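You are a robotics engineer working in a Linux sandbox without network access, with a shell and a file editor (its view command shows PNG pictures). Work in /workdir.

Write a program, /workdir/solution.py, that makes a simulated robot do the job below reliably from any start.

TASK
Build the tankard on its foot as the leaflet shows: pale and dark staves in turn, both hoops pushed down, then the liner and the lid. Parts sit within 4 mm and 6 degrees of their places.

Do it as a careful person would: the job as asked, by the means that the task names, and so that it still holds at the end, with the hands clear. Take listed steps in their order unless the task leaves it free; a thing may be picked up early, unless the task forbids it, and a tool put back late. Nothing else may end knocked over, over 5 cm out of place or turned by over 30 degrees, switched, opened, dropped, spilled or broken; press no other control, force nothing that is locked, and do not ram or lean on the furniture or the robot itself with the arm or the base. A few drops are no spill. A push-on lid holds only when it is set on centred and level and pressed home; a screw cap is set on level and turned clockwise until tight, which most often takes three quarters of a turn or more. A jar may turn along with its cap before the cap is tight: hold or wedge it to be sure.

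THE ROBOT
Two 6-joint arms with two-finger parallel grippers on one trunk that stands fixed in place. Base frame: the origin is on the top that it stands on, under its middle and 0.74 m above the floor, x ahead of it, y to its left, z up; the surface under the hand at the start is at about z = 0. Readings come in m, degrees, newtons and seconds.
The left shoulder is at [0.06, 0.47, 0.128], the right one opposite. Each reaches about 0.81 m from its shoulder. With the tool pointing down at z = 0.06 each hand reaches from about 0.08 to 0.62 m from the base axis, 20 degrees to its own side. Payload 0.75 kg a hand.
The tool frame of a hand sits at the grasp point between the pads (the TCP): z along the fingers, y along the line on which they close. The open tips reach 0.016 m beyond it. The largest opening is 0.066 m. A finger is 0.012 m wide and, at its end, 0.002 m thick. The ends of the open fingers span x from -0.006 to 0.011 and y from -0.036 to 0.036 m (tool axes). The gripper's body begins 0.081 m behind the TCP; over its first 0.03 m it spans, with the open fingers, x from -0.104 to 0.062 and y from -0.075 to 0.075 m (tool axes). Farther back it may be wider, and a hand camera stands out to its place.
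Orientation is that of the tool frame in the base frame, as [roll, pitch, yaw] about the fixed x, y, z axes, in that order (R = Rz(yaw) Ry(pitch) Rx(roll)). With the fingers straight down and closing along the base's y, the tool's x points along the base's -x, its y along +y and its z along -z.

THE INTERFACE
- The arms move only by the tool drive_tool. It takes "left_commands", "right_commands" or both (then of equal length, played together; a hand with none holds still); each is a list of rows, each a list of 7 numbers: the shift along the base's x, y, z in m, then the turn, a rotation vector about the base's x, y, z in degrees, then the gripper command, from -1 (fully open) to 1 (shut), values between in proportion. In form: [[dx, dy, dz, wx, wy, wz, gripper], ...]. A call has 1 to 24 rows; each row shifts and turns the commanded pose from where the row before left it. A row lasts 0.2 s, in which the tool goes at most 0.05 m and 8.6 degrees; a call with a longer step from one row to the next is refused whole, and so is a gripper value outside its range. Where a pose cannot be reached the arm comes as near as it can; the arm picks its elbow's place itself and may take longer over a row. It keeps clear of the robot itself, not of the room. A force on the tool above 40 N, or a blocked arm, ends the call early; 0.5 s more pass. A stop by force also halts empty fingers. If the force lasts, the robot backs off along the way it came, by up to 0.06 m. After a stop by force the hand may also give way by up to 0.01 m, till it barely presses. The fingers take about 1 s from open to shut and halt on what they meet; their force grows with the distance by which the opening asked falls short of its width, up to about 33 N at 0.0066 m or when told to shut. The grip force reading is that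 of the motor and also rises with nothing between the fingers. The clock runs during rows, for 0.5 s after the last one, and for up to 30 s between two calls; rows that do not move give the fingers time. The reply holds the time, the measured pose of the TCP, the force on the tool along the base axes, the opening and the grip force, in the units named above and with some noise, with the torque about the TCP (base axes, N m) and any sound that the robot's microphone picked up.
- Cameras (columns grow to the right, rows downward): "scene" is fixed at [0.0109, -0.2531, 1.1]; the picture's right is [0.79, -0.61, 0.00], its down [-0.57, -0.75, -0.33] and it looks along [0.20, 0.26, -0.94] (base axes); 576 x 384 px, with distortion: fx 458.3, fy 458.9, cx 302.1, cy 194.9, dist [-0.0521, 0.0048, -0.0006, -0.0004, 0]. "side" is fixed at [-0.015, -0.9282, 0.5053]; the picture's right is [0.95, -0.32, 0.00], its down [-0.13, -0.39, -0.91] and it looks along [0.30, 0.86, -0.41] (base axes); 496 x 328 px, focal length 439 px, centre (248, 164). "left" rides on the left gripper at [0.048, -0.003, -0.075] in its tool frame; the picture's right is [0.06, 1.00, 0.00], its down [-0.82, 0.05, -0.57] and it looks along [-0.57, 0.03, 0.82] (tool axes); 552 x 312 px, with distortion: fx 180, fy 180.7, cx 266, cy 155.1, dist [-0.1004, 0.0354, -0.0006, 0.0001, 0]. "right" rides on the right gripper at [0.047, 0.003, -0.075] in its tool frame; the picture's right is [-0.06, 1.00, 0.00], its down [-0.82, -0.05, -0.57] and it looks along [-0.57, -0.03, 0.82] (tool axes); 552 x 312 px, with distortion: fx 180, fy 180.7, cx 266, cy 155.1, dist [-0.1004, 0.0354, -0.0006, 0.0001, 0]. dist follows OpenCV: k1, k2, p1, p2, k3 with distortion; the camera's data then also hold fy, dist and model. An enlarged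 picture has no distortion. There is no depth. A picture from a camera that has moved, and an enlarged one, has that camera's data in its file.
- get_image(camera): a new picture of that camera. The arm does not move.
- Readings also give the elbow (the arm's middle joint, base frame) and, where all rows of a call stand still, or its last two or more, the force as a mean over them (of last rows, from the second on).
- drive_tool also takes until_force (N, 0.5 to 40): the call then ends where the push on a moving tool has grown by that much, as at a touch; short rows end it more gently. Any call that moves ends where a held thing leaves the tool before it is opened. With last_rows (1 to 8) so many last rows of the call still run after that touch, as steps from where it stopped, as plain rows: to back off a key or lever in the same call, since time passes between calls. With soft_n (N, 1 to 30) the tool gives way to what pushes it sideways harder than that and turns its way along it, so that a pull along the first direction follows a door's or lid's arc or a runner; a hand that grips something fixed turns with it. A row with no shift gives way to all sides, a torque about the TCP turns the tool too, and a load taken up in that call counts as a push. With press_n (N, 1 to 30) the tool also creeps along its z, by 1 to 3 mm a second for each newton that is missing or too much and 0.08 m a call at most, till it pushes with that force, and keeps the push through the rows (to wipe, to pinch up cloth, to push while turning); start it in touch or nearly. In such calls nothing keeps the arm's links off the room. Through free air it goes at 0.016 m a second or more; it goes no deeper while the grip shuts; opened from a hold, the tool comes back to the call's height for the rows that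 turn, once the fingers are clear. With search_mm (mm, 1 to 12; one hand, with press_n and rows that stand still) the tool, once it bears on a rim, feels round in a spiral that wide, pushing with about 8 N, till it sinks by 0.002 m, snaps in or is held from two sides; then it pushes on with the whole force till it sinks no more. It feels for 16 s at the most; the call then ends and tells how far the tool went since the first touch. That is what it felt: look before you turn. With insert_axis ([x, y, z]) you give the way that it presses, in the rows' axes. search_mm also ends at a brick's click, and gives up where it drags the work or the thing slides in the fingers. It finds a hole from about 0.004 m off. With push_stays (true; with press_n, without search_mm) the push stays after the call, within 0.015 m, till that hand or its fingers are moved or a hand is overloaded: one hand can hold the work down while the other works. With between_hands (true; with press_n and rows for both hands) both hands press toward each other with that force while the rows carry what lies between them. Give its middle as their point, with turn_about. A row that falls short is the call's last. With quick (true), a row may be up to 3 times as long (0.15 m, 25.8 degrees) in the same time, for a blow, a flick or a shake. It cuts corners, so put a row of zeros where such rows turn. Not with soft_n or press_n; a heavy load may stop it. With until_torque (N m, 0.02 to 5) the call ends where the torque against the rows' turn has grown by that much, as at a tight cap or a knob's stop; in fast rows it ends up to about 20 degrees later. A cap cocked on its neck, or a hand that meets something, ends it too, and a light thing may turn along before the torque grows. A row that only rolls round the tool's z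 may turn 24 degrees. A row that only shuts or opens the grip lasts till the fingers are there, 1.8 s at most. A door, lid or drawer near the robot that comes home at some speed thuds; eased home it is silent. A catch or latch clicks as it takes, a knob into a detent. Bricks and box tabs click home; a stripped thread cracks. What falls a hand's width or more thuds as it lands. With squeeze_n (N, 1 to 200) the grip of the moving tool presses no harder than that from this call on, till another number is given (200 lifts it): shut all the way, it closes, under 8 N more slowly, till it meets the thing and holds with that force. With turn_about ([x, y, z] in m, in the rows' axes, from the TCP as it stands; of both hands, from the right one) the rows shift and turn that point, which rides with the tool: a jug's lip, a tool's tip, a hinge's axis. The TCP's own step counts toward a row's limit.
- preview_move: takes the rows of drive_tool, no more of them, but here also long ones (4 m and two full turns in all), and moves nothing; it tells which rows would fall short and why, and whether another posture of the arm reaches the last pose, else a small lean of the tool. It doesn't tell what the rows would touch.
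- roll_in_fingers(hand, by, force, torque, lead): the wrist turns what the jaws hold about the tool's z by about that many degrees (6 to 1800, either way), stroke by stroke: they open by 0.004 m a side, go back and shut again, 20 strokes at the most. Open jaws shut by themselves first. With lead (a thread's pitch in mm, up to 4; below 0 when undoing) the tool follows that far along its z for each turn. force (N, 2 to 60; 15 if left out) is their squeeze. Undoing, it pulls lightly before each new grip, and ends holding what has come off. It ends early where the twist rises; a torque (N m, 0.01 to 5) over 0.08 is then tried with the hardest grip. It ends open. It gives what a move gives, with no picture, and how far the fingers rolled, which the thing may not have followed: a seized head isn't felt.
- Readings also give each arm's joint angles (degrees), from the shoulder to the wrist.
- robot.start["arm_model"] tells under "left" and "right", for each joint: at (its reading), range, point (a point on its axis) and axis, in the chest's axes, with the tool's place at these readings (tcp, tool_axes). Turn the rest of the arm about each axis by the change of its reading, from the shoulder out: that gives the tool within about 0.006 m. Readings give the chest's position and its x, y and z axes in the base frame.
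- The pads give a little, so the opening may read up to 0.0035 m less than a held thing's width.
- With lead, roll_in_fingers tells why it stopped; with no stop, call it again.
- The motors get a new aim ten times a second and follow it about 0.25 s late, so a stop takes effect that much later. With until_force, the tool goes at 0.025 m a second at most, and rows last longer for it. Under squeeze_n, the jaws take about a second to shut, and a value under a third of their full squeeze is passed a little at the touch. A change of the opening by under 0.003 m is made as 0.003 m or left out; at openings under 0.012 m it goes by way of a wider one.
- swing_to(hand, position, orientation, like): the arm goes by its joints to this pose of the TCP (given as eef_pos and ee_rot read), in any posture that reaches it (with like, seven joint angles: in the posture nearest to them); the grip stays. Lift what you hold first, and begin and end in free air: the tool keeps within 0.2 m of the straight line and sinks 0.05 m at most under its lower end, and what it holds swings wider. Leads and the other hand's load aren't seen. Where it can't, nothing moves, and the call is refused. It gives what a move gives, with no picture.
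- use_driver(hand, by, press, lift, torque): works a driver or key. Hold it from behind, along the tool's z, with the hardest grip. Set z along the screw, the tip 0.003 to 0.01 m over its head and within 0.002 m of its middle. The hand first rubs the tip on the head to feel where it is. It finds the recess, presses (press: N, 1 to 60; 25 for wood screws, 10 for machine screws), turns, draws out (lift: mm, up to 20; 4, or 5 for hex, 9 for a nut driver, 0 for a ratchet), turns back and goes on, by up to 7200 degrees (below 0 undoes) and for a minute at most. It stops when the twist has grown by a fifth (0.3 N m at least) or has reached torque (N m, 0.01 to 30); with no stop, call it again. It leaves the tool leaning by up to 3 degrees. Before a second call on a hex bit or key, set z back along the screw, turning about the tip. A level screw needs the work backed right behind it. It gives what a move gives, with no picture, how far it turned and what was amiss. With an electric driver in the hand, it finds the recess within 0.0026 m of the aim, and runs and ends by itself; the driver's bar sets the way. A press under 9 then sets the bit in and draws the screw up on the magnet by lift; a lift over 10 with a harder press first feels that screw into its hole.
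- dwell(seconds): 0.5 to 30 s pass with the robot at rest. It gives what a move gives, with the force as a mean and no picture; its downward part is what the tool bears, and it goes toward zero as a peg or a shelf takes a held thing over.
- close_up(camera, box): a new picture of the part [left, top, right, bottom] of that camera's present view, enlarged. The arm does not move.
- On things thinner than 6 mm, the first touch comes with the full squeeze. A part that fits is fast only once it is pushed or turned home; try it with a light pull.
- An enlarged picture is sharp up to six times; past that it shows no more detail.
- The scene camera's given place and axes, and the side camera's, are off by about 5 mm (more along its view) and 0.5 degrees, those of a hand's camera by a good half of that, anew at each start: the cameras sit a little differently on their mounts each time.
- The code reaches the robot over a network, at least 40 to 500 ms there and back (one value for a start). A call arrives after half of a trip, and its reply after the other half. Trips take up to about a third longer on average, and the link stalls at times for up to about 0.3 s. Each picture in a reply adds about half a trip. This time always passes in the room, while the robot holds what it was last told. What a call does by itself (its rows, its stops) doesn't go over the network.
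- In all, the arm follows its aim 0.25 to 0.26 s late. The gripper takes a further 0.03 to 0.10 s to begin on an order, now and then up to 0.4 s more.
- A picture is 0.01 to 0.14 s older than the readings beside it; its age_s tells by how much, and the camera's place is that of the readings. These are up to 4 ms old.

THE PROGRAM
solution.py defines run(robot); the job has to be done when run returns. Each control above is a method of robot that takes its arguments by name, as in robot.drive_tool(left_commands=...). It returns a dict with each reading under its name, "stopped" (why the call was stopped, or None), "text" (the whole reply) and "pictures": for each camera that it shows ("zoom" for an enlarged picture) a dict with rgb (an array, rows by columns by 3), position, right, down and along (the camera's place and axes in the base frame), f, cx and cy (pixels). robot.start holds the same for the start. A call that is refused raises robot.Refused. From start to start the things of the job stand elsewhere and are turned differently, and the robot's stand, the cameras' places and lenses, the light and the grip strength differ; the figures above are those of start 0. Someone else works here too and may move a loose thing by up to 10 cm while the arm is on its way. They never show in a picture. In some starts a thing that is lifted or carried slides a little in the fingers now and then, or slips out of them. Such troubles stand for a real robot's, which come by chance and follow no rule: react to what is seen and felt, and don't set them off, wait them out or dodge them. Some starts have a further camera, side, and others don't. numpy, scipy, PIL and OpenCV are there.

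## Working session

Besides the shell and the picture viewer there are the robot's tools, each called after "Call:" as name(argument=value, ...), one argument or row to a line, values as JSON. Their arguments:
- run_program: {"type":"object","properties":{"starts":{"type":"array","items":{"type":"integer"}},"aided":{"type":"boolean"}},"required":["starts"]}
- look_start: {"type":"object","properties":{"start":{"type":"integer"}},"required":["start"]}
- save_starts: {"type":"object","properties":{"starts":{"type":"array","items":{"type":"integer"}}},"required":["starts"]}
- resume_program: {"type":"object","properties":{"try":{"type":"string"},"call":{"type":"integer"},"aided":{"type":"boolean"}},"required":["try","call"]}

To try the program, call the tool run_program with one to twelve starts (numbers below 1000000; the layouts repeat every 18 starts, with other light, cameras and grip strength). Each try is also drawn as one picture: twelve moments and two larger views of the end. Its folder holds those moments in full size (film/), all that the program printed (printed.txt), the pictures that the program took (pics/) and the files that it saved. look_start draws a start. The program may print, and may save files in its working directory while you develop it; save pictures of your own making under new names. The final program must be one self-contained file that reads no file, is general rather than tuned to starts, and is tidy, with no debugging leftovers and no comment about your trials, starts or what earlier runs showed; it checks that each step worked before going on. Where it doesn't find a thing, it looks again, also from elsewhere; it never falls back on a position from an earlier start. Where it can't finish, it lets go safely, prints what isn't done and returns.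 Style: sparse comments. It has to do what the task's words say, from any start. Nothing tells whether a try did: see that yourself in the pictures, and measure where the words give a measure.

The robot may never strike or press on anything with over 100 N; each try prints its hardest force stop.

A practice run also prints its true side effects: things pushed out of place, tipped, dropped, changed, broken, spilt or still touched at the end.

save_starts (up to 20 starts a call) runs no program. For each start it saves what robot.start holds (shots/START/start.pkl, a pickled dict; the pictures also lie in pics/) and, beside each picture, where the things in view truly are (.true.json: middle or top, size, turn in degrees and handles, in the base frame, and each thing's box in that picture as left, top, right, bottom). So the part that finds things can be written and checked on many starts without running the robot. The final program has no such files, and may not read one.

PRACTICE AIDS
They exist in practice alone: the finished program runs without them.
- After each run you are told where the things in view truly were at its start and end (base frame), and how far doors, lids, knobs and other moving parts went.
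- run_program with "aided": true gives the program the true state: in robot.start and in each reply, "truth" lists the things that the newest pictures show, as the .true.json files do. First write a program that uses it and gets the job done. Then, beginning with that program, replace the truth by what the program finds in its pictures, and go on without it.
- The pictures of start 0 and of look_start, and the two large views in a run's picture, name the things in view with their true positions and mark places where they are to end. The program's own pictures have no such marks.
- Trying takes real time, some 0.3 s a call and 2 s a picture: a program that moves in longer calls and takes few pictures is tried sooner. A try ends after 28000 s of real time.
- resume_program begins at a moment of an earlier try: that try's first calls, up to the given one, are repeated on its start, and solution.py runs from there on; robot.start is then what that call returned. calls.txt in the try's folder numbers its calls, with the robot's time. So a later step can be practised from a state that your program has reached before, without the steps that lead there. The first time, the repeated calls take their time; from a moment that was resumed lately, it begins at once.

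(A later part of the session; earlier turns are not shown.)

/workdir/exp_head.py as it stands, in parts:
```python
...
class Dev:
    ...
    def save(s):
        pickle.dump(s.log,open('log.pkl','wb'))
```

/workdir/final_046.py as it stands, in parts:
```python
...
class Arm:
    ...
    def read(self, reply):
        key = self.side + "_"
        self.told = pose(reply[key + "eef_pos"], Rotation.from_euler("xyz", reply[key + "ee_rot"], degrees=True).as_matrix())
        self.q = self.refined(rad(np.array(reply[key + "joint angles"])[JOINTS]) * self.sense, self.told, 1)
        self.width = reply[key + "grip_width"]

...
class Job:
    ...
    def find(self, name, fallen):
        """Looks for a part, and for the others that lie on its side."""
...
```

View /workdir/runs/047_start320/film.png

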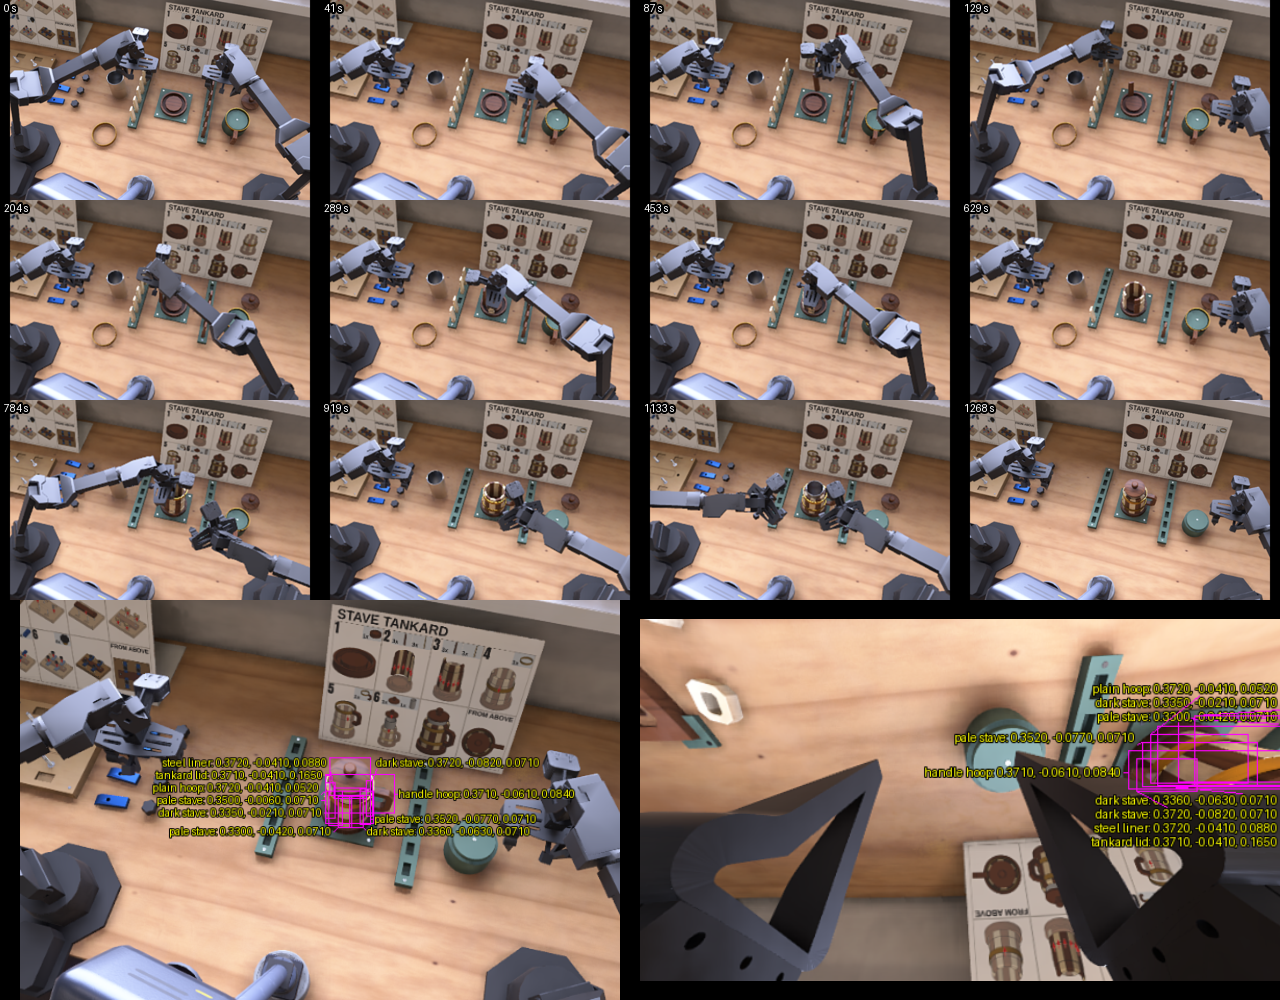

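View /tmp/z320.png

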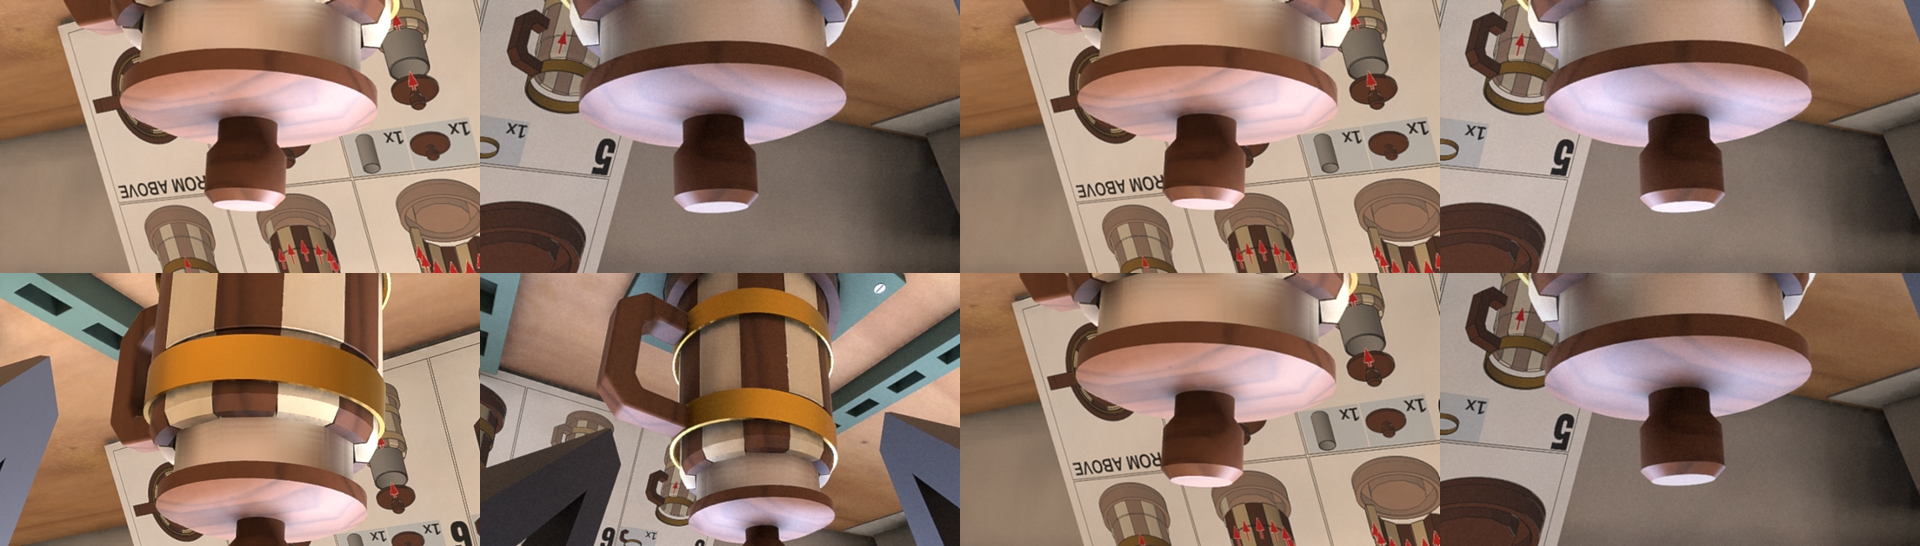

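```bash
cd /workdir; cat lib.py; cat t44.py; cat st.sh; cat e11.py
```

```text
import glob,pickle,sys
exec(''.join(open(f).read() for f in sorted(glob.glob('/workdir/src/*.py'))))
from PIL import Image
np.set_printoptions(precision=2,suppress=True,linewidth=200)
class Fake:
    def __init__(s,n): s.start=pickle.load(open(f'/workdir/shots/{n}/start.pkl','rb'))
def view_of(e):
    v=View.__new__(View); v.__dict__.update(e['view']); v.rgb=v.rgb.astype(np.float32); return v
import functools
@functools.lru_cache(8)
def logof(run): return pickle.load(open((glob.glob(f'/workdir/runs/{run}/log.pkl')+glob.glob(f'/workdir/runs/{run}*/log.pkl'))[0],'rb'))
def mont(ims,n,out='/workdir/v/a.png'):
    w=max(i.shape[1] for i in ims);h=max(i.shape[0] for i in ims)
    W=np.zeros((h*((len(ims)+n-1)//n),w*n,3),np.uint8)
    for k,i in enumerate(ims): W[h*(k//n):h*(k//n)+i.shape[0],w*(k%n):w*(k%n)+i.shape[1]]=np.clip(i if i.ndim==3 else i[...,None],0,255)
    Image.fromarray(W).save(out)
def draw(v,T=None,P=None,k=1,im=None,col=(255,255,0)):
    if im is None: im=cv2.resize(v.rgb.astype(np.uint8),None,fx=k,fy=k,interpolation=cv2.INTER_CUBIC)
    if T is not None:
        X=apply(T,P[:,:3])
        for u in v.pixels(X)[v.shows(X,0)]:
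            x,y=np.round((u+.5)*k-.5).astype(int); im[y:y+1+(k>1.5),x:x+1+(k>1.5)]=col
    return im
def note(*a): pass
def keep(*a,**k): pass
def tell(*a): pass
def context(*a): return {}
def resee(e,spread=None,T0=None,shape=None):
    """repeat a logged see()"""
    G=globals(); shape=shape or G[e['shape']]; T0=e['T0'] if T0 is None else T0
    solids=[solid(T,finger_corners(w,s)) for T,w,_,_ in e['hands'] for s in (1,-1)]+[G[n].solid(T@h) for T,_,n,h in e['hands'] if n]+[G[n].solid(T) for n,T in e['things']]
    model=lambda eye: unhidden(shape.edges(eye),eye,solids,e['cam']@T0)
    f=search([view_of(e)],model,T0,e['spread'] if spread is None else spread); f.E=model(inv(f.T)[:3,3]); return f
def sheet(run,n=3,sel=slice(None),k=1,out='/workdir/v/a.png'):
    ims=[]
    for e in logof(run)[sel]:
        im=draw(view_of(e),e.get('T'),e.get('E'),k,col=(0,255,255)); cv2.putText(im,f"{e['n']} {e['tag']}",(5,20),0,.6,(255,255,0),2); ims.append(im)
    mont(ims,n,out)
import json,time
FOOT={0:(.32,-.04),4:(.32,-.04),17:(.32,-.04),6:(.32,.01),15:(.32,.01),2:(.37,-.04),10:(.37,-.04),14:(.37,-.04),13:(.27,.01),16:(.27,-.04)}
def truth_job(n):
    """job with the staves built and the loose parts at their true places"""
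    job=Job(Fake(n)); B=job.bench=Bench(np.eye(4)); f=FOOT.get(n,(.37,.01)); th={}
    B.jig=pose([*f,0])
    for a in job.arms.values(): a.jig=B.jig; a.q=a.joints_for(pose([-0.1,0.33*a.sign,0.22],DOWN))[0]
    B.racked={}; B.standing={a:slot_place(a) for a in ORDER}
    for p in glob.glob(f'/workdir/shots/{n}/pics/*.true.json'):
        for t in json.load(open(p))['things']: th[t['name']]=t
    for name,part in PARTS.items():
        for k,t in th.items():
            if name in k:
                R=rz(rad(t['yaw']))
                if name=='handle hoop': R=R@(ry(rad(-28)) if 20<t['tilt']<40 else rx(np.pi) if t['tilt']>90 else np.eye(3))
                B.loose[name]=pose(np.array(t['centre'])-[*f,0]-R@part.shape.middle,R)
    return job
def show(items,n=2,k=1.5,out='/workdir/v/a.png',dots=True):
    """items: (run, call, index among that call's entries)"""
    ims=[]
    for run,c,i in items:
        e=[e for e in logof(run) if e['n']==c][i]
        im=draw(view_of(e),e.get('T') if dots else None,e.get('E'),k,col=(0,255,255)); cv2.putText(im,f"{run[-2:]} {e['n']} {e['tag']}",(5,20),0,.6,(255,255,0),2); ims.append(im)
    mont(ims,n,out)
def saved_job(path):
    d=pickle.load(open(path,'rb'))
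    def make(c,x):
        o=c.__new__(c); o.__dict__.update(x); return o
    job=Job.__new__(Job); job.bench=make(Bench,d['bench']); job.arms={}
    for s,x in d['arms'].items():
        a=job.arms[s]=make(Arm,x); a.lens=make(View,x['lens']); a.load=None
    return job
def versus(*a): pass
import sys,json,glob,os,numpy as np
run=sys.argv[1]; lo,hi=int(sys.argv[2]),int(sys.argv[3])
calls=[l.split() for l in open(f'runs/{run}/calls.txt')]
pics=sorted(glob.glob(f'runs/{run}/pics/*.json'))
pics=[p for p in pics if not os.path.basename(p).startswith('000_')]
k=0; last=0; out=[]
for c in calls:
    n,t,kind=int(c[0]),float(c[1]),c[3]
    if kind in('get_image','close_up'):
        p=pics[k]; k+=1; j=json.load(open(p))
        s=f"\n{n} {t} {os.path.basename(p)[:-5]} {np.round(j['position'],3)} {np.round(j['along'],2)}"
    else: s=f" [{n}:{t-last:.1f}]"
    last=t
    if lo<=n<=hi: out.append(s)
print(''.join(out))
#!/bin/bash
# one line per start of a run: st.sh 024
for d in /workdir/runs/$1_start*; do echo "${d##*start}: $(grep -c 'settle' $d/log.txt)s $(grep -c 'PUSH' $d/log.txt)p $(grep -c 'DETOUR' $d/log.txt)d $(grep -h 'JAM\|RETRY\|TROUBLE\|STOP\|Error' $d/log.txt | cut -c1-70 | tr '\n' ';') $(grep 'TRUTH \(end\|fail\)' $d/log.txt | sed 's/.*TRUTH//; s/staves.*zmax//; s/  */ /g; s/\.00//g' | cut -c1-170)"; done

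def main(robot):
    job=Job(robot) if 'BLOB' not in globals() else load_job(robot,BLOB)
    try:
        job.fit_parts() if job.bench else job.build()
    except (Trouble,robot.Refused) as e:
        note('TROUBLE',str(e)); print(e); tell('fail')
        for arm in job.arms.values(): keep('fail',arm.look(),cam=arm.camera())
    if job.bench: job.wind_up()
    tell('end'); print('not done:' if job.todo else 'done',*job.todo)
```

```bash
cd /workdir
cat > solution.py <<'E'
def run(robot):
    for cam in ("scene", "left", "right"):
        r = robot.get_image(camera=cam)
        t = r.get("truth")
        for x in (t["things"] if isinstance(t, dict) else t):
            if any(k in x["name"] for k in ("hoop", "lid", "liner", "foot", "stave")):
                print(cam, {k: v for k, v in x.items() if k not in ("box", "boxes")})
E
grep -n "def tell" -A22 dev*.py *.py 2>/dev/null | head -50
```

```text
dev_tail.py:39:def tell(tag,which=None):
dev_tail.py-40-    if 'truth' not in REC.start: return
dev_tail.py-41-    things=REC.get_image(camera='scene')['truth']
dev_tail.py-42-    things=things['things'] if isinstance(things,dict) else things
dev_tail.py-43-    if which: return note('TRUTH',tag,[(t['centre'],t['yaw'],t['tilt']) for t in things if which in t['name']])
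dev_tail.py-44-    if not FOOTXY: FOOTXY.append(FOOT_GUESS[0])
dev_tail.py-45-    f=np.r_[FOOTXY[0],0]; out=[]
dev_tail.py-46-    st=[t for t in things if 'stave' in t['name'] and norm((np.array(t['centre'])-f)[:2])<0.07]
dev_tail.py-47-    if st: out+=[len(st),'staves',(np.mean([t['centre'] for t in st],0)-f)*1e3,'zmax',max(t['centre'][2] for t in st)*1e3,'tilt',max(t['tilt'] for t in st)]
dev_tail.py-48-    for t in things:
dev_tail.py-49-        if 'stave' not in t['name'] and norm((np.array(t['centre'])-f)[:2])<0.07: out+=['|',t['name'].split()[0],(np.array(t['centre'])-f)*1e3,t['tilt']]+[t['yaw']]*('handle' in t['name'])
dev_tail.py-50-    note('TRUTH',tag,*out)
dev_tail.py-51-FOOT_GUESS=[]
dev_tail.py-52-def set_foot(job):
dev_tail.py-53-    p=job.bench.jig[:2,3]; FOOT_GUESS[:]=[np.array([min((.27,.32,.37),key=lambda v:abs(v-p[0])),min((.01,-.04),key=lambda v:abs(v-p[1]))])]
dev_tail.py-54-def run(robot):
dev_tail.py-55-    global REC
dev_tail.py-56-    REC=Rec(robot)
dev_tail.py-57-    try: main(REC)
dev_tail.py-58-    except Exception:
dev_tail.py-59-        import traceback; LINES.append(traceback.format_exc()); print(traceback.format_exc()[-600:])
dev_tail.py-60-    finally:
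dev_tail.py-61-        open('log.txt','w').write('\n'.join(LINES)+'\n'); pickle.dump(LOG,open('log.pkl','wb')); np.save('trace.npy',np.array(TRACE))
--
dev_tail.py:39:def tell(tag,which=None):
dev_tail.py-40-    if 'truth' not in REC.start: return
dev_tail.py-41-    things=REC.get_image(camera='scene')['truth']
dev_tail.py-42-    things=things['things'] if isinstance(things,dict) else things
dev_tail.py-43-    if which: return note('TRUTH',tag,[(t['centre'],t['yaw'],t['tilt']) for t in things if which in t['name']])
dev_tail.py-44-    if not FOOTXY: FOOTXY.append(FOOT_GUESS[0])
dev_tail.py-45-    f=np.r_[FOOTXY[0],0]; out=[]
dev_tail.py-46-    st=[t for t in things if 'stave' in t['name'] and norm((np.array(t['centre'])-f)[:2])<0.07]
dev_tail.py-47-    if st: out+=[len(st),'staves',(np.mean([t['centre'] for t in st],0)-f)*1e3,'zmax',max(t['centre'][2] for t in st)*1e3,'tilt',max(t['tilt'] for t in st)]
dev_tail.py-48-    for t in things:
dev_tail.py-49-        if 'stave' not in t['name'] and norm((np.array(t['centre'])-f)[:2])<0.07: out+=['|',t['name'].split()[0],(np.array(t['centre'])-f)*1e3,t['tilt']]+[t['yaw']]*('handle' in t['name'])
dev_tail.py-50-    note('TRUTH',tag,*out)
dev_tail.py-51-FOOT_GUESS=[]
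dev_tail.py-52-def set_foot(job):
dev_tail.py-53-    p=job.bench.jig[:2,3]; FOOT_GUESS[:]=[np.array([min((.27,.32,.37),key=lambda v:abs(v-p[0])),min((.01,-.04),key=lambda v:abs(v-p[1]))])]
dev_tail.py-54-def run(robot):
dev_tail.py-55-    global REC
dev_tail.py-56-    REC=Rec(robot)
dev_tail.py-57-    try: main(REC)
dev_tail.py-58-    except Exception:
dev_tail.py-59-        import traceback; LINES.append(traceback.format_exc()); print(traceback.format_exc()[-600:])
dev_tail.py-60-    finally:
dev_tail.py-61-        open('log.txt','w').write('\n'.join(LINES)+'\n'); pickle.dump(LOG,open('log.pkl','wb')); np.save('trace.npy',np.array(TRACE))
--
lib.py:26:def tell(*a): pass
lib.py-27-def context(*a): return {}
```

Call:
resume_program(
  try="047_start320",
  call=730,
  aided=true,
)

```text
start 320: the program ran to its end; ended at 1269 s after 3 calls; force stops 0; side effects: none; picture: runs/048_start320/film.png
truly, at the start (base frame, m): pale stave middle [0.263, 0.105, 0.067], turned -180.0 degrees; pale stave middle [0.308, 0.105, 0.067], turned -180.0 degrees; pale stave middle [0.353, 0.105, 0.067], turned -180.0 degrees; pale stave middle [0.398, 0.105, 0.067], turned -180.0 degrees; pale stave middle [0.443, 0.105, 0.067], turned -180.0 degrees; pale stave middle [0.488, 0.105, 0.067], turned -180.0 degrees; dark stave middle [0.262, -0.185, 0.067], turned 0.0 degrees; dark stave middle [0.307, -0.185, 0.067], turned 0.0 degrees; dark stave middle [0.352, -0.185, 0.067], turned 0.0 degrees; dark stave middle [0.397, -0.185, 0.067], turned 0.0 degrees; dark stave middle [0.442, -0.185, 0.067], turned 0.0 degrees; dark stave middle [0.487, -0.185, 0.067], turned 0.0 degrees; plain hoop middle [0.177, 0.205, 0.008], turned 145.0 degrees; handle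 hoop middle [0.315, -0.302, 0.041], turned -180.0 degrees; steel liner middle [0.379, 0.204, 0.064], turned 126.0 degrees; tankard lid middle [0.459, -0.358, 0.022], turned 55.0 degrees
truly, at the end (base frame, m): pale stave middle [0.33, -0.042, 0.071], turned -90.0 degrees; pale stave middle [0.352, -0.077, 0.071], turned -30.0 degrees; pale stave middle [0.35, -0.006, 0.071], turned -148.0 degrees; pale stave middle [0.392, -0.076, 0.071], turned 31.0 degrees; pale stave middle [0.412, -0.04, 0.071], turned 91.0 degrees; pale stave middle [0.391, -0.005, 0.071], turned 152.0 degrees; dark stave middle [0.335, -0.021, 0.071], turned -120.0 degrees; dark stave middle [0.336, -0.063, 0.071], turned -60.0 degrees; dark stave middle [0.372, -0.082, 0.071], turned 1.0 degrees; dark stave middle [0.407, -0.061, 0.071], turned 61.0 degrees; dark stave middle [0.371, 0.0, 0.071], turned -178.0 degrees; dark stave middle [0.407, -0.02, 0.071], turned 121.0 degrees; plain hoop middle [0.372, -0.041, 0.052], turned 114.0 degrees; handle hoop middle [0.371, -0.061, 0.084], turned -89.0 degrees; steel liner middle [0.372, -0.041, 0.088], turned 111.0 degrees; tankard lid middle [0.371, -0.041, 0.165], turned 84.0 degrees
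id', 'centre': [0.371, -0.041, 0.165], 'size': [0.078, 0.078, 0.043], 'yaw': 84.0, 'tilt': 0, 'foot_top_z': [0.143, 0.186]}
right {'name': 'pale stave', 'centre': [0.33, -0.042, 0.071], 'size': [0.024, 0.013, 0.125], 'yaw': -90.0, 'tilt': 1, 'foot_top_z': [0.008, 0.133]}
right {'name': 'pale stave', 'centre': [0.352, -0.077, 0.071], 'size': [0.024, 0.013, 0.125], 'yaw': -30.0, 'tilt': 1, 'foot_top_z': [0.008, 0.133]}
right {'name': 'pale stave', 'centre': [0.35, -0.006, 0.071], 'size': [0.024, 0.013, 0.125], 'yaw': -148.0, 'tilt': 2, 'foot_top_z': [0.008, 0.133]}
right {'name': 'pale stave', 'centre': [0.392, -0.076, 0.071], 'size': [0.024, 0.013, 0.125], 'yaw': 31.0, 'tilt': 1, 'foot_top_z': [0.008, 0.133]}
right {'name': 'pale stave', 'centre': [0.412, -0.04, 0.071], 'size': [0.024, 0.013, 0.125], 'yaw': 91.0, 'tilt': 0, 'foot_top_z': [0.008, 0.133]}
right {'name': 'pale stave', 'centre': [0.391, -0.005, 0.071], 'size': [0.024, 0.013, 0.125], 'yaw': 152.0, 'tilt': 1, 'foot_top_z': [0.008, 0.133]}
right {'name': 'dark stave', 'centre': [0.335, -0.021, 0.071], 'size': [0.024, 0.013, 0.125], 'yaw': -120.0, 'tilt': 2, 'foot_top_z': [0.008, 0.133]}
right {'name': 'dark stave', 'centre': [0.336, -0.063, 0.071], 'size': [0.024, 0.013, 0.125], 'yaw': -60.0, 'tilt': 1, 'foot_top_z': [0.008, 0.133]}
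right {'name': 'dark stave', 'centre': [0.372, -0.082, 0.071], 'size': [0.024, 0.013, 0.125], 'yaw': 1.0, 'tilt': 1, 'foot_top_z': [0.008, 0.133]}
right {'name': 'dark stave', 'centre': [0.407, -0.061, 0.071], 'size': [0.024, 0.013, 0.125], 'yaw': 61.0, 'tilt': 0, 'foot_top_z': [0.008, 0.133]}
right {'name': 'dark stave', 'centre': [0.371, 0.0, 0.071], 'size': [0.024, 0.013, 0.125], 'yaw': -178.0, 'tilt': 1, 'foot_top_z': [0.008, 0.133]}
right {'name': 'dark stave', 'centre': [0.407, -0.02, 0.071], 'size': [0.024, 0.013, 0.125], 'yaw': 121.0, 'tilt': 0, 'foot_top_z': [0.008, 0.133]}
right {'name': 'plain hoop', 'centre': [0.372, -0.041, 0.052], 'size': [0.099, 0.099, 0.016], 'yaw': 114.0, 'tilt': 1, 'foot_top_z': [0.043, 0.061]}
right {'name': 'handle hoop', 'centre': [0.371, -0.061, 0.084], 'size': [0.137, 0.095, 0.07], 'yaw': -89.0, 'tilt': 5, 'foot_top_z': [0.042, 0.126]}
right {'name': 'steel liner', 'centre': [0.372, -0.041, 0.088], 'size': [0.068, 0.067, 0.127], 'yaw': 111.0, 'tilt': 0, 'foot_top_z': [0.024, 0.151]}
right {'name': 'tankard lid', 'centre': [0.371, -0.041, 0.165], 'size': [0.078, 0.078, 0.043], 'yaw': 84.0, 'tilt': 0, 'foot_top_z': [0.143, 0.186]}
```

```bash
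cd /workdir; cp final_046.py solution.py; ./st.sh 043; ./st.sh 045
python3 - <<'E'
import re,glob
for d in sorted(glob.glob('/workdir/runs/04[67]_start*')):
    k=''.join({'drive_tool':'d','get_image':'I','close_up':'Z'}.get(l.split()[3],'?') for l in open(d+'/calls.txt'))
    i=k.find('dIdIZZ')
    print(d[-3:],len(k),k.count('?'),len(re.findall('Zd{4,}Zd+IZIZ',k[i:])),open(d+'/printed.txt').read().strip(), open(d+'/calls.txt').read().split('\n')[-2])
E
```

```text
100: 96s 2p 1d   end 12 71 tilt 1 | plain [ 1. 0. 52.] 1 | handle [ 0. -21. 83.] 5 -91 | steel [ 0. -2. 88.] 0 | tankard [ 0. -1. 165.] 0
103: 84s 2p 2d   end 12 71 tilt 1 | plain [ 1. -1. 52.] 1 | handle [ 0. -21. 83.] 3 -91 | steel [ 0. -1. 88.] 0 | tankard [ 1. -1. 165.] 0
104: 112s 2p 1d [323] JAM;[323] RETRY 120 a stave sticks in the foot;  end 12 71 tilt 1 | plain [ 0. -1. 52.] 0 | handle [ 0. -21. 84.] 5 -90 | steel [ 1. -1. 88.] 0 | tankard [ 1. -1. 165.] 0
107: 90s 2p 0d   end 12 71 tilt 1 | plain [ 1. 0. 52.] 1 | handle [ 0. -21. 83.] 4 -91 | steel [ 0. -1. 88.] 0 | tankard [ 0. 0. 165.] 0
82: 106s 2p 1d   end 12 71 tilt 0 | plain [ 1. -1. 52.] 1 | handle [ 1. -21. 86.] 2 -89 | steel [ 1. -1. 88.] 0 | tankard [ 1. 0. 165.] 0
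89: 94s 2p 0d   end 12 71 tilt 1 | plain [-1. 1. 52.] 1 | handle [ -1. -20. 83.] 5 -91 | steel [ 0. -1. 88.] 0 | tankard [ 0. 0. 165.] 0
93: 89s 2p 1d   end 12 71 tilt 1 | plain [ 1. 1. 52.] 1 | handle [ 0. -20. 83.] 5 -91 | steel [ 0. -1. 88.] 0 | tankard [ 1. 0. 165.] 0
94: 118s 2p 0d   end 12 71 tilt 1 | plain [-1. 0. 52.] 1 | handle [ 0. -21. 83.] 4 -91 | steel [ 0. -1. 88.] 0 | tankard [ -1. -1. 165.] 0
95: 79s 2p 0d   end 12 71 tilt 1 | plain [ 0. 0. 52.] 1 | handle [ 0. -21. 82.] 4 -91 | steel [ 1. -1. 88.] 0 | tankard [ 0. -2. 165.] 0
96: 91s 2p 2d   end 11 71 tilt 1 | plain [ 0. 1. 52.] 1 | handle [ -1. -21. 83.] 4 -92 | steel [ 0. -1. 88.] 0 | tankard [ 0. 0. 165.] 0
97: 115s 2p 2d   end 12 71 tilt 2 | plain [ 1. 0. 52.] 1 | handle [ 1. -21. 83.] 5 -90 | steel [ 1. 0. 88.] 0 | tankard [ 0. 0. 165.] 0
98: 108s 2p 1d   end 12 71 tilt 1 | plain [ 0. 0. 52.] 1 | handle [ 0. -21. 83.] 4 -90 | steel [ 0. -1. 88.] 0 | tankard [ -1. -1. 165.] 0
212: 84s 2p 3d   end 12 71 tilt 1 | plain [ 0. 0. 52.] 1 | handle [ 1. -21. 83.] 5 -91 | steel [ 1. -1. 88.] 0 | tankard [ 0. 0. 165.] 0
213: 95s 2p 2d   end 12 71 tilt 0 | plain [-1. 1. 52.] 1 | handle [ 0. -19. 86.] 3 -90 | steel [ 1. 0. 88.] 0 | tankard [ 1. 1. 165.] 0
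214: 77s 2p 0d   end 12 71 tilt 1 | plain [-1. 1. 52.] 1 | handle [ 0. -21. 83.] 4 -90 | steel [ 0. 0. 88.] 0 | tankard [ 0. 0. 165.] 0
215: 104s 2p 0d   end 12 71 tilt 1 | plain [ 0. 0. 52.] 1 | handle [ 0. -21. 83.] 5 -91 | steel [ 0. -1. 88.] 0 | tankard [ 0. 0. 165.] 0
216: 95s 2p 1d   end 12 71 tilt 1 | plain [-1. 0. 52.] 1 | handle [ 0. -21. 83.] 4 -90 | steel [ 0. -1. 88.] 0 | tankard [ -1. -1. 165.] 0
217: 106s 2p 1d   end 12 71 tilt 1 | plain [ 0. 0. 52.] 1 | handle [ -1. -21. 83.] 5 -90 | steel [ 0. -1. 88.] 0 | tankard [ 0. 0. 165.] 0
218: 114s 2p 1d   end 12 71 tilt 1 | plain [ 1. 1. 52.] 1 | handle [ 0. -20. 83.] 4 -92 | steel [ 0. 0. 88.] 0 | tankard [ 0. 1. 165.] 0
226: 91s 2p 4d   end 12 71 tilt 1 | plain [-1. 0. 52.] 1 | handle [ 1. -21. 84.] 5 -90 | steel [ 1. -1. 88.] 0 | tankard [ 0. 0. 165.] 0
229: 107s 2p 3d   end 12 71 tilt 1 | plain [ 0. 1. 52.] 1 | handle [ 0. -20. 83.] 4 -91 | steel [ 1. 0. 88.] 0 | tankard [ 1. -1. 165.] 0
230: 95s 2p 1d [608] RETRY lid the lid has been moved;  end 12 71 tilt 2 | plain [ 0. -1. 52.] 1 | handle [ -1. -22. 83.] 5 -92 | steel [-1. -2. 88.] 0 | tankard [ -1. -1. 165.] 0
236: 93s 3p 2d   end 12 71 tilt 1 | plain [ 2. 0. 52.] 1 | handle [ 1. -21. 83.] 4 -91 | steel [ 2. -1. 88.] 0 | tankard [ 0. 0. 165.] 0
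244: 63s 2p 2d [591] RETRY lid the lid has been moved;  end 12 71 tilt 1 | plain [ 0. 0. 52.] 1 | handle [ 0. -21. 83.] 4 -90 | steel [ 1. 0. 88.] 0 | tankard [ 2. 0. 165.] 0
300 664 0 4 The tankard is built. 664 950.5 s drive_tool
301 637 0 4 The tankard is built. 637 1063.5 s drive_tool
302 627 0 4 The tankard is built. 627 873.8 s drive_tool
303 714 0 4 The tankard is built. 714 1369.9 s drive_tool
304 646 0 4 The tankard is built. 646 1202.6 s drive_tool
305 694 0 4 The tankard is built. 694 1012.6 s drive_tool
306 674 0 4 The tankard is built. 674 1080.0 s drive_tool
307 662 0 4 The tankard is built. 662 1094.8 s drive_tool
308 658 0 4 The tankard is built. 658 954.5 s drive_tool
309 660 0 4 The tankard is built. 660 931.9 s drive_tool
310 684 0 4 The tankard is built. 684 1113.4 s drive_tool
311 679 0 4 The tankard is built. 679 1136.3 s drive_tool
312 703 0 4 The tankard is built. 703 1077.0 s drive_tool
313 650 0 4 The tankard is built. 650 924.0 s drive_tool
314 700 0 4 The tankard is built. 700 1158.9 s drive_tool
315 832 0 4 The tankard is built. 832 1376.7 s drive_tool
316 672 0 4 The tankard is built. 672 1148.8 s drive_tool
317 661 0 4 The tankard is built. 661 1123.2 s drive_tool
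318 746 0 4 The tankard is built. 746 1299.4 s drive_tool
319 701 0 4 The tankard is built. 701 1056.5 s drive_tool
320 730 0 4 Not done: handle hoop 730 1267.6 s drive_tool
321 626 0 4 The tankard is built. 626 887.8 s drive_tool
322 640 0 3 The tankard is built. 640 909.2 s drive_tool
323 650 0 4 The tankard is built. 650 915.7 s drive_tool
```

View /workdir/runs/047_start318/film.png

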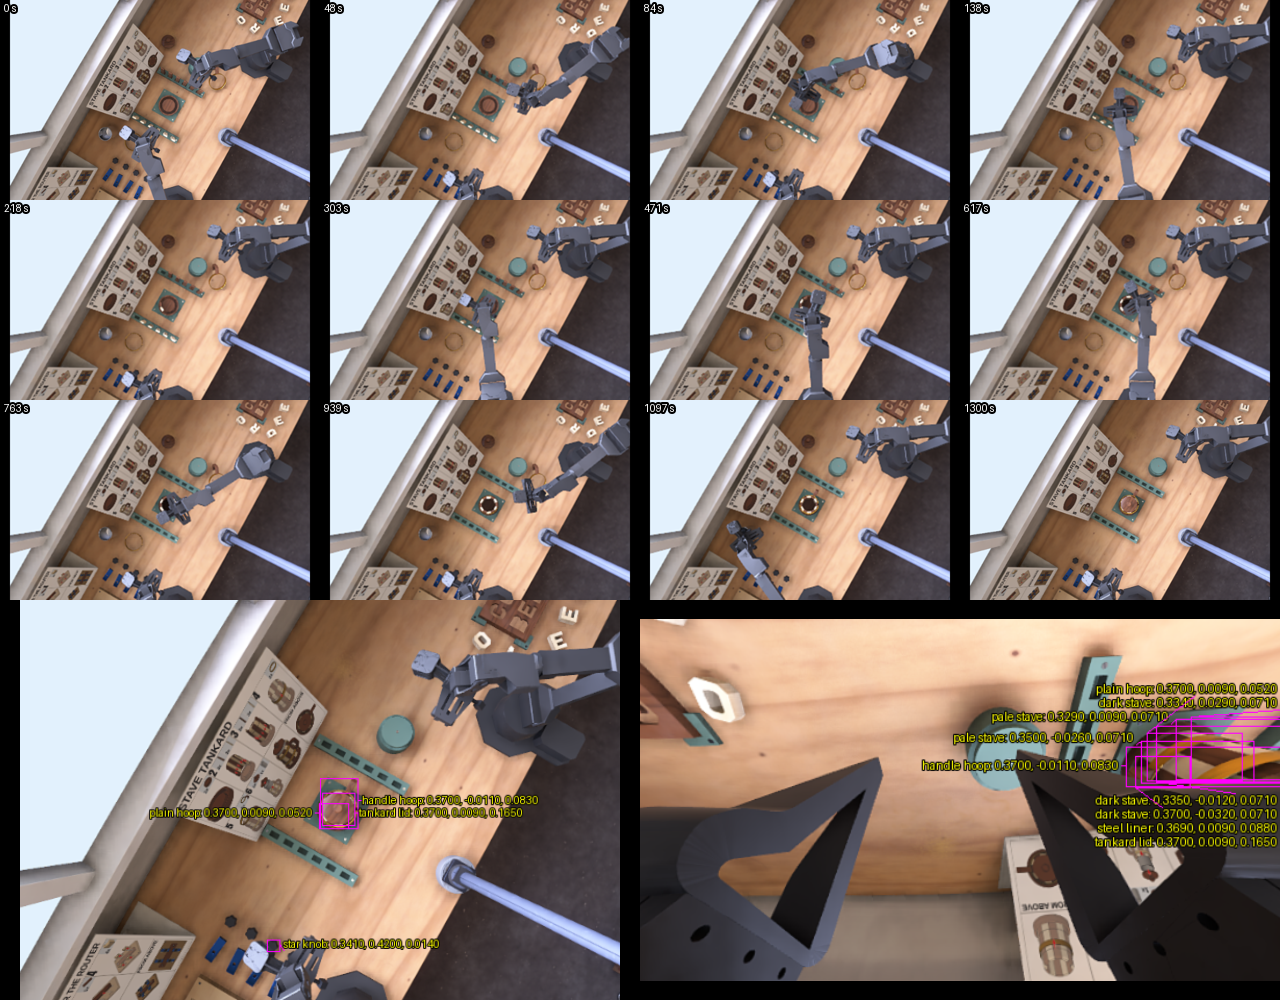

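View /workdir/runs/047_start315/film.png

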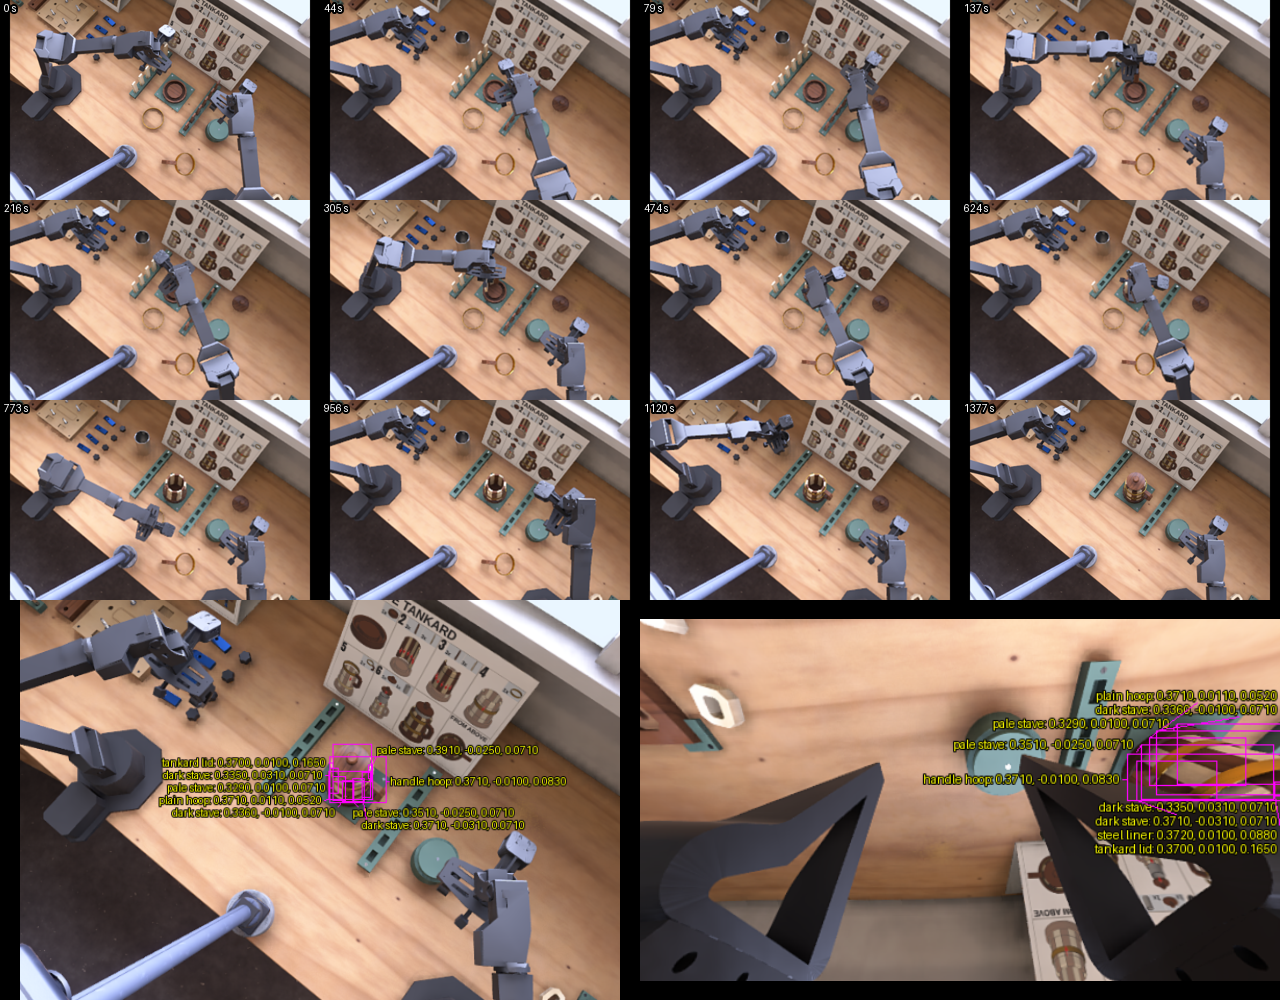

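```bash
cd /workdir; ls runs/047_start318/film; python3 - <<'E'
from PIL import Image
import glob,re
fs=sorted(glob.glob('runs/047_start318/film/*'))
ims=[Image.open(f).convert('RGB') for f in fs]
print([i.size for i in ims])
o=Image.new('RGB',(1500,500))
for k,j in enumerate((9,10,11)):
    w,h=ims[j].size
    cx,cy=w*0.53,h*0.52
    r=w*0.08
    o.paste(ims[j].crop((int(cx-r),int(cy-r),int(cx+r),int(cy+r))).resize((500,500),Image.LANCZOS),(500*k,0))
o.save('/tmp/c318.png')
for n in (315,318,322,321):
    d=f'runs/047_start{n}'
    k=''.join({'drive_tool':'d','get_image':'I','close_up':'Z'}.get(l.split()[3],'?') for l in open(d+'/calls.txt'))
    print(n,k,'\n')
E
```

```text
00_0s.png
01_48s.png
02_84s.png
03_138s.png
04_218s.png
05_303s.png
06_471s.png
07_617s.png
08_763s.png
09_939s.png
10_1097s.png
11_1300s.png
[(640, 400), (640, 400), (640, 400), (640, 400), (640, 400), (640, 400), (640, 400), (640, 400), (640, 400), (640, 400), (640, 400), (640, 400)]
315 IdIddIIdIIdIIdIIdIIddIIdIIdIIdIIdIIddIdddddddZIddddddddZIdddZdddIZdddddZdZIdddddddZIdddZddIdddddZIdddddZIdddZddddIddddddZIddddZIdddZdddIZdddddZdZIddddZIdddZddIdddddddZIdddddddddZIdddZddIdddddddZIddddddddZdddIdddddddZIddddddZIdddZddddIddddddZIdddddddddZIdddZdddIZdddddZdZIddddddZIdddZddIdddddddZIdddZIdddZddddIddddddZIddddddddZIdddZdddIdddddZIddddZIdddZddddIdddddZIddddddddddZIdddZddddIddddddZIddddddZddIddIdIdIZZdddIZZZZZZZZdIZZZZZZZZdIZZZZZddZddddZdddIZIZddddddZIZdddddIddIdIdIZZdddIdddddddIddIdIdIZZdIdIZZdddIZZZZZdIZZZZdddZdddddddddddIddIZZdddIZZZZZZZZdIZZZZZZZZdIZZZZZZZZdIZZZZdIZdddZdddddZddddIZIZddddZIZdZIZddddddddddddIddIdIdIZZdddIddddddIddIdIdIZZdIdIZZdddZdddddddIddIZZdddIZZZZZddZddddddZdddIZIZddddddddZIZdZIZdddddddddIddIdIdIZZdIdIZZdIdIZZdddZdddddddZdddIZIZddddddZIZddddddIddIdIdIZZdddIddddddddddIddIdIdIZZdIdIZZdIdIZZdd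 

318 IdIddIIdIIdIIdIIdIIddIIdIIdIIdIIdIIddIdddddddZIdddddZIdddZdddIZddddddZdZIdddddddddZIddddddZIdddZddIdddddddddZIdddddZIdddZddddIdddddddZIddddZIdddZdddIZdddddZdZIdddddddddZIdddZddIddddddZIdddddZIdddZddIddddddZIddddddddddddZdddIdddddZIdddddddZIdddZddddIddddddddZIdddZIdddZdddIZddddZdZIdddddddZIdddZddIddddddZIddddddZIdddZddddIddddddddddZIdddddZIdddZdddIdddddZIdddddddddZIdddZddddIdddddddZIddddZIdddZddddIdddddddZIdddddddddZddIddIdIdIZZdddIZZZZZddZZddIddIZZdddIZZZZZddZdddddddddZdddIZIZdddddZIZdddddIddIdIdIZZdddIddddddIddIdIdIZZdIdIZZdddIZZddZdddddZdddIZIZdddZIZdZIZdddddddIddIdIdIZZdddIddddddddIddIdIdIZZdIdIZZdddZdddddZdddIZIZddddddddZIZdZIZddddddddIddIdIdIZZdIdIZZdIdIZZdddZddddddZdddIZIZdddZIZddddddIddIdIdIZZdddIdddddddddIddIdIdIZZdIdIZZdIdIZZdd 

322 IdIddIIdIIdIIdIIddIIdIIdIIdIIdIIdddIdddddddZIdddZIdddZddddIdddddZIdddddddZdddddIddddddddZIdddZIdddZdddIdddddZIdddddZIdddZddIddddddZIdddddddZdddIdddddZIdddddZIdddZddddIdddddZIddddZIdddZdddIZdddddZddZIdddddZIdddZddIdddddZIddddddZIdddZddddIddddddZIdddZIddddZdddIdddddZIdddddZIdddZddddIdddddddZIdddZIdddZddddIddddddZIddddddddZddIddIdIdIZZdddIZZddZddddZZddddIZIZdddddZIZdddddIddIdIdIZZdddIdddddddIddIdIdIZZdIdIZZdddIZZZZZdIZddZddddZdddIZIZddddZIZdZIZddddddddddIddIdIdIZZdddIdddddddIddIdIdIZZdIdIZZdddZddddddddZdddIZIZdddddddZIZdZIZdddZIZdZIZddddddddIddIdIdIZZdIdIZZdIdIZZdddZddddZdddIZIZddddZIZddddddIddIdIdIZZdddIdddddddIddIdIdIZZdIdIZZdIdIZZdd 

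321 IdIddIIdIIdIIdIIdIIddIIdIIdIIdIIdIIddIddddddddZIddddddZIdddZdddIdddddddZIdddZIdddZddddIddddddZIdddddZIdddZdddIddddddZIdddddddddZIdddZddIdddddZIddddddddddddZdddIdddddZIdddddddddZIdddZddddIddddddZIddddZIdddZdddIZddddddZdZIdddddddZdddIdddddZIdddddddddZIdddZddddIddddddZIdddddddZIdddZdddIdddddZIddddZIdddZddddIddddddddZIdddZIddddZddddIddddddZIddddddZddIddIdIdIZZdddIZZZZZZZddZdddddZdddIZIZdddZIZdddddIddIdIdIZZddddIdddddddIddIdIdIZZdIdIZZdddIZZdddZdddddZddddIZIZdddZIZdZIZdddddddddIddIdIdIZZdddIddddddIddIdIdIZZdIdIZZdddZdddddZdddIZIZdddddZIZdZIZdddddddIddIdIdIZZdIdIZZdIdIZZdddZdddddZdddIZIZdddddZIZddddddIddIdIdIZZdIdIZZdIdIZZdd 
```

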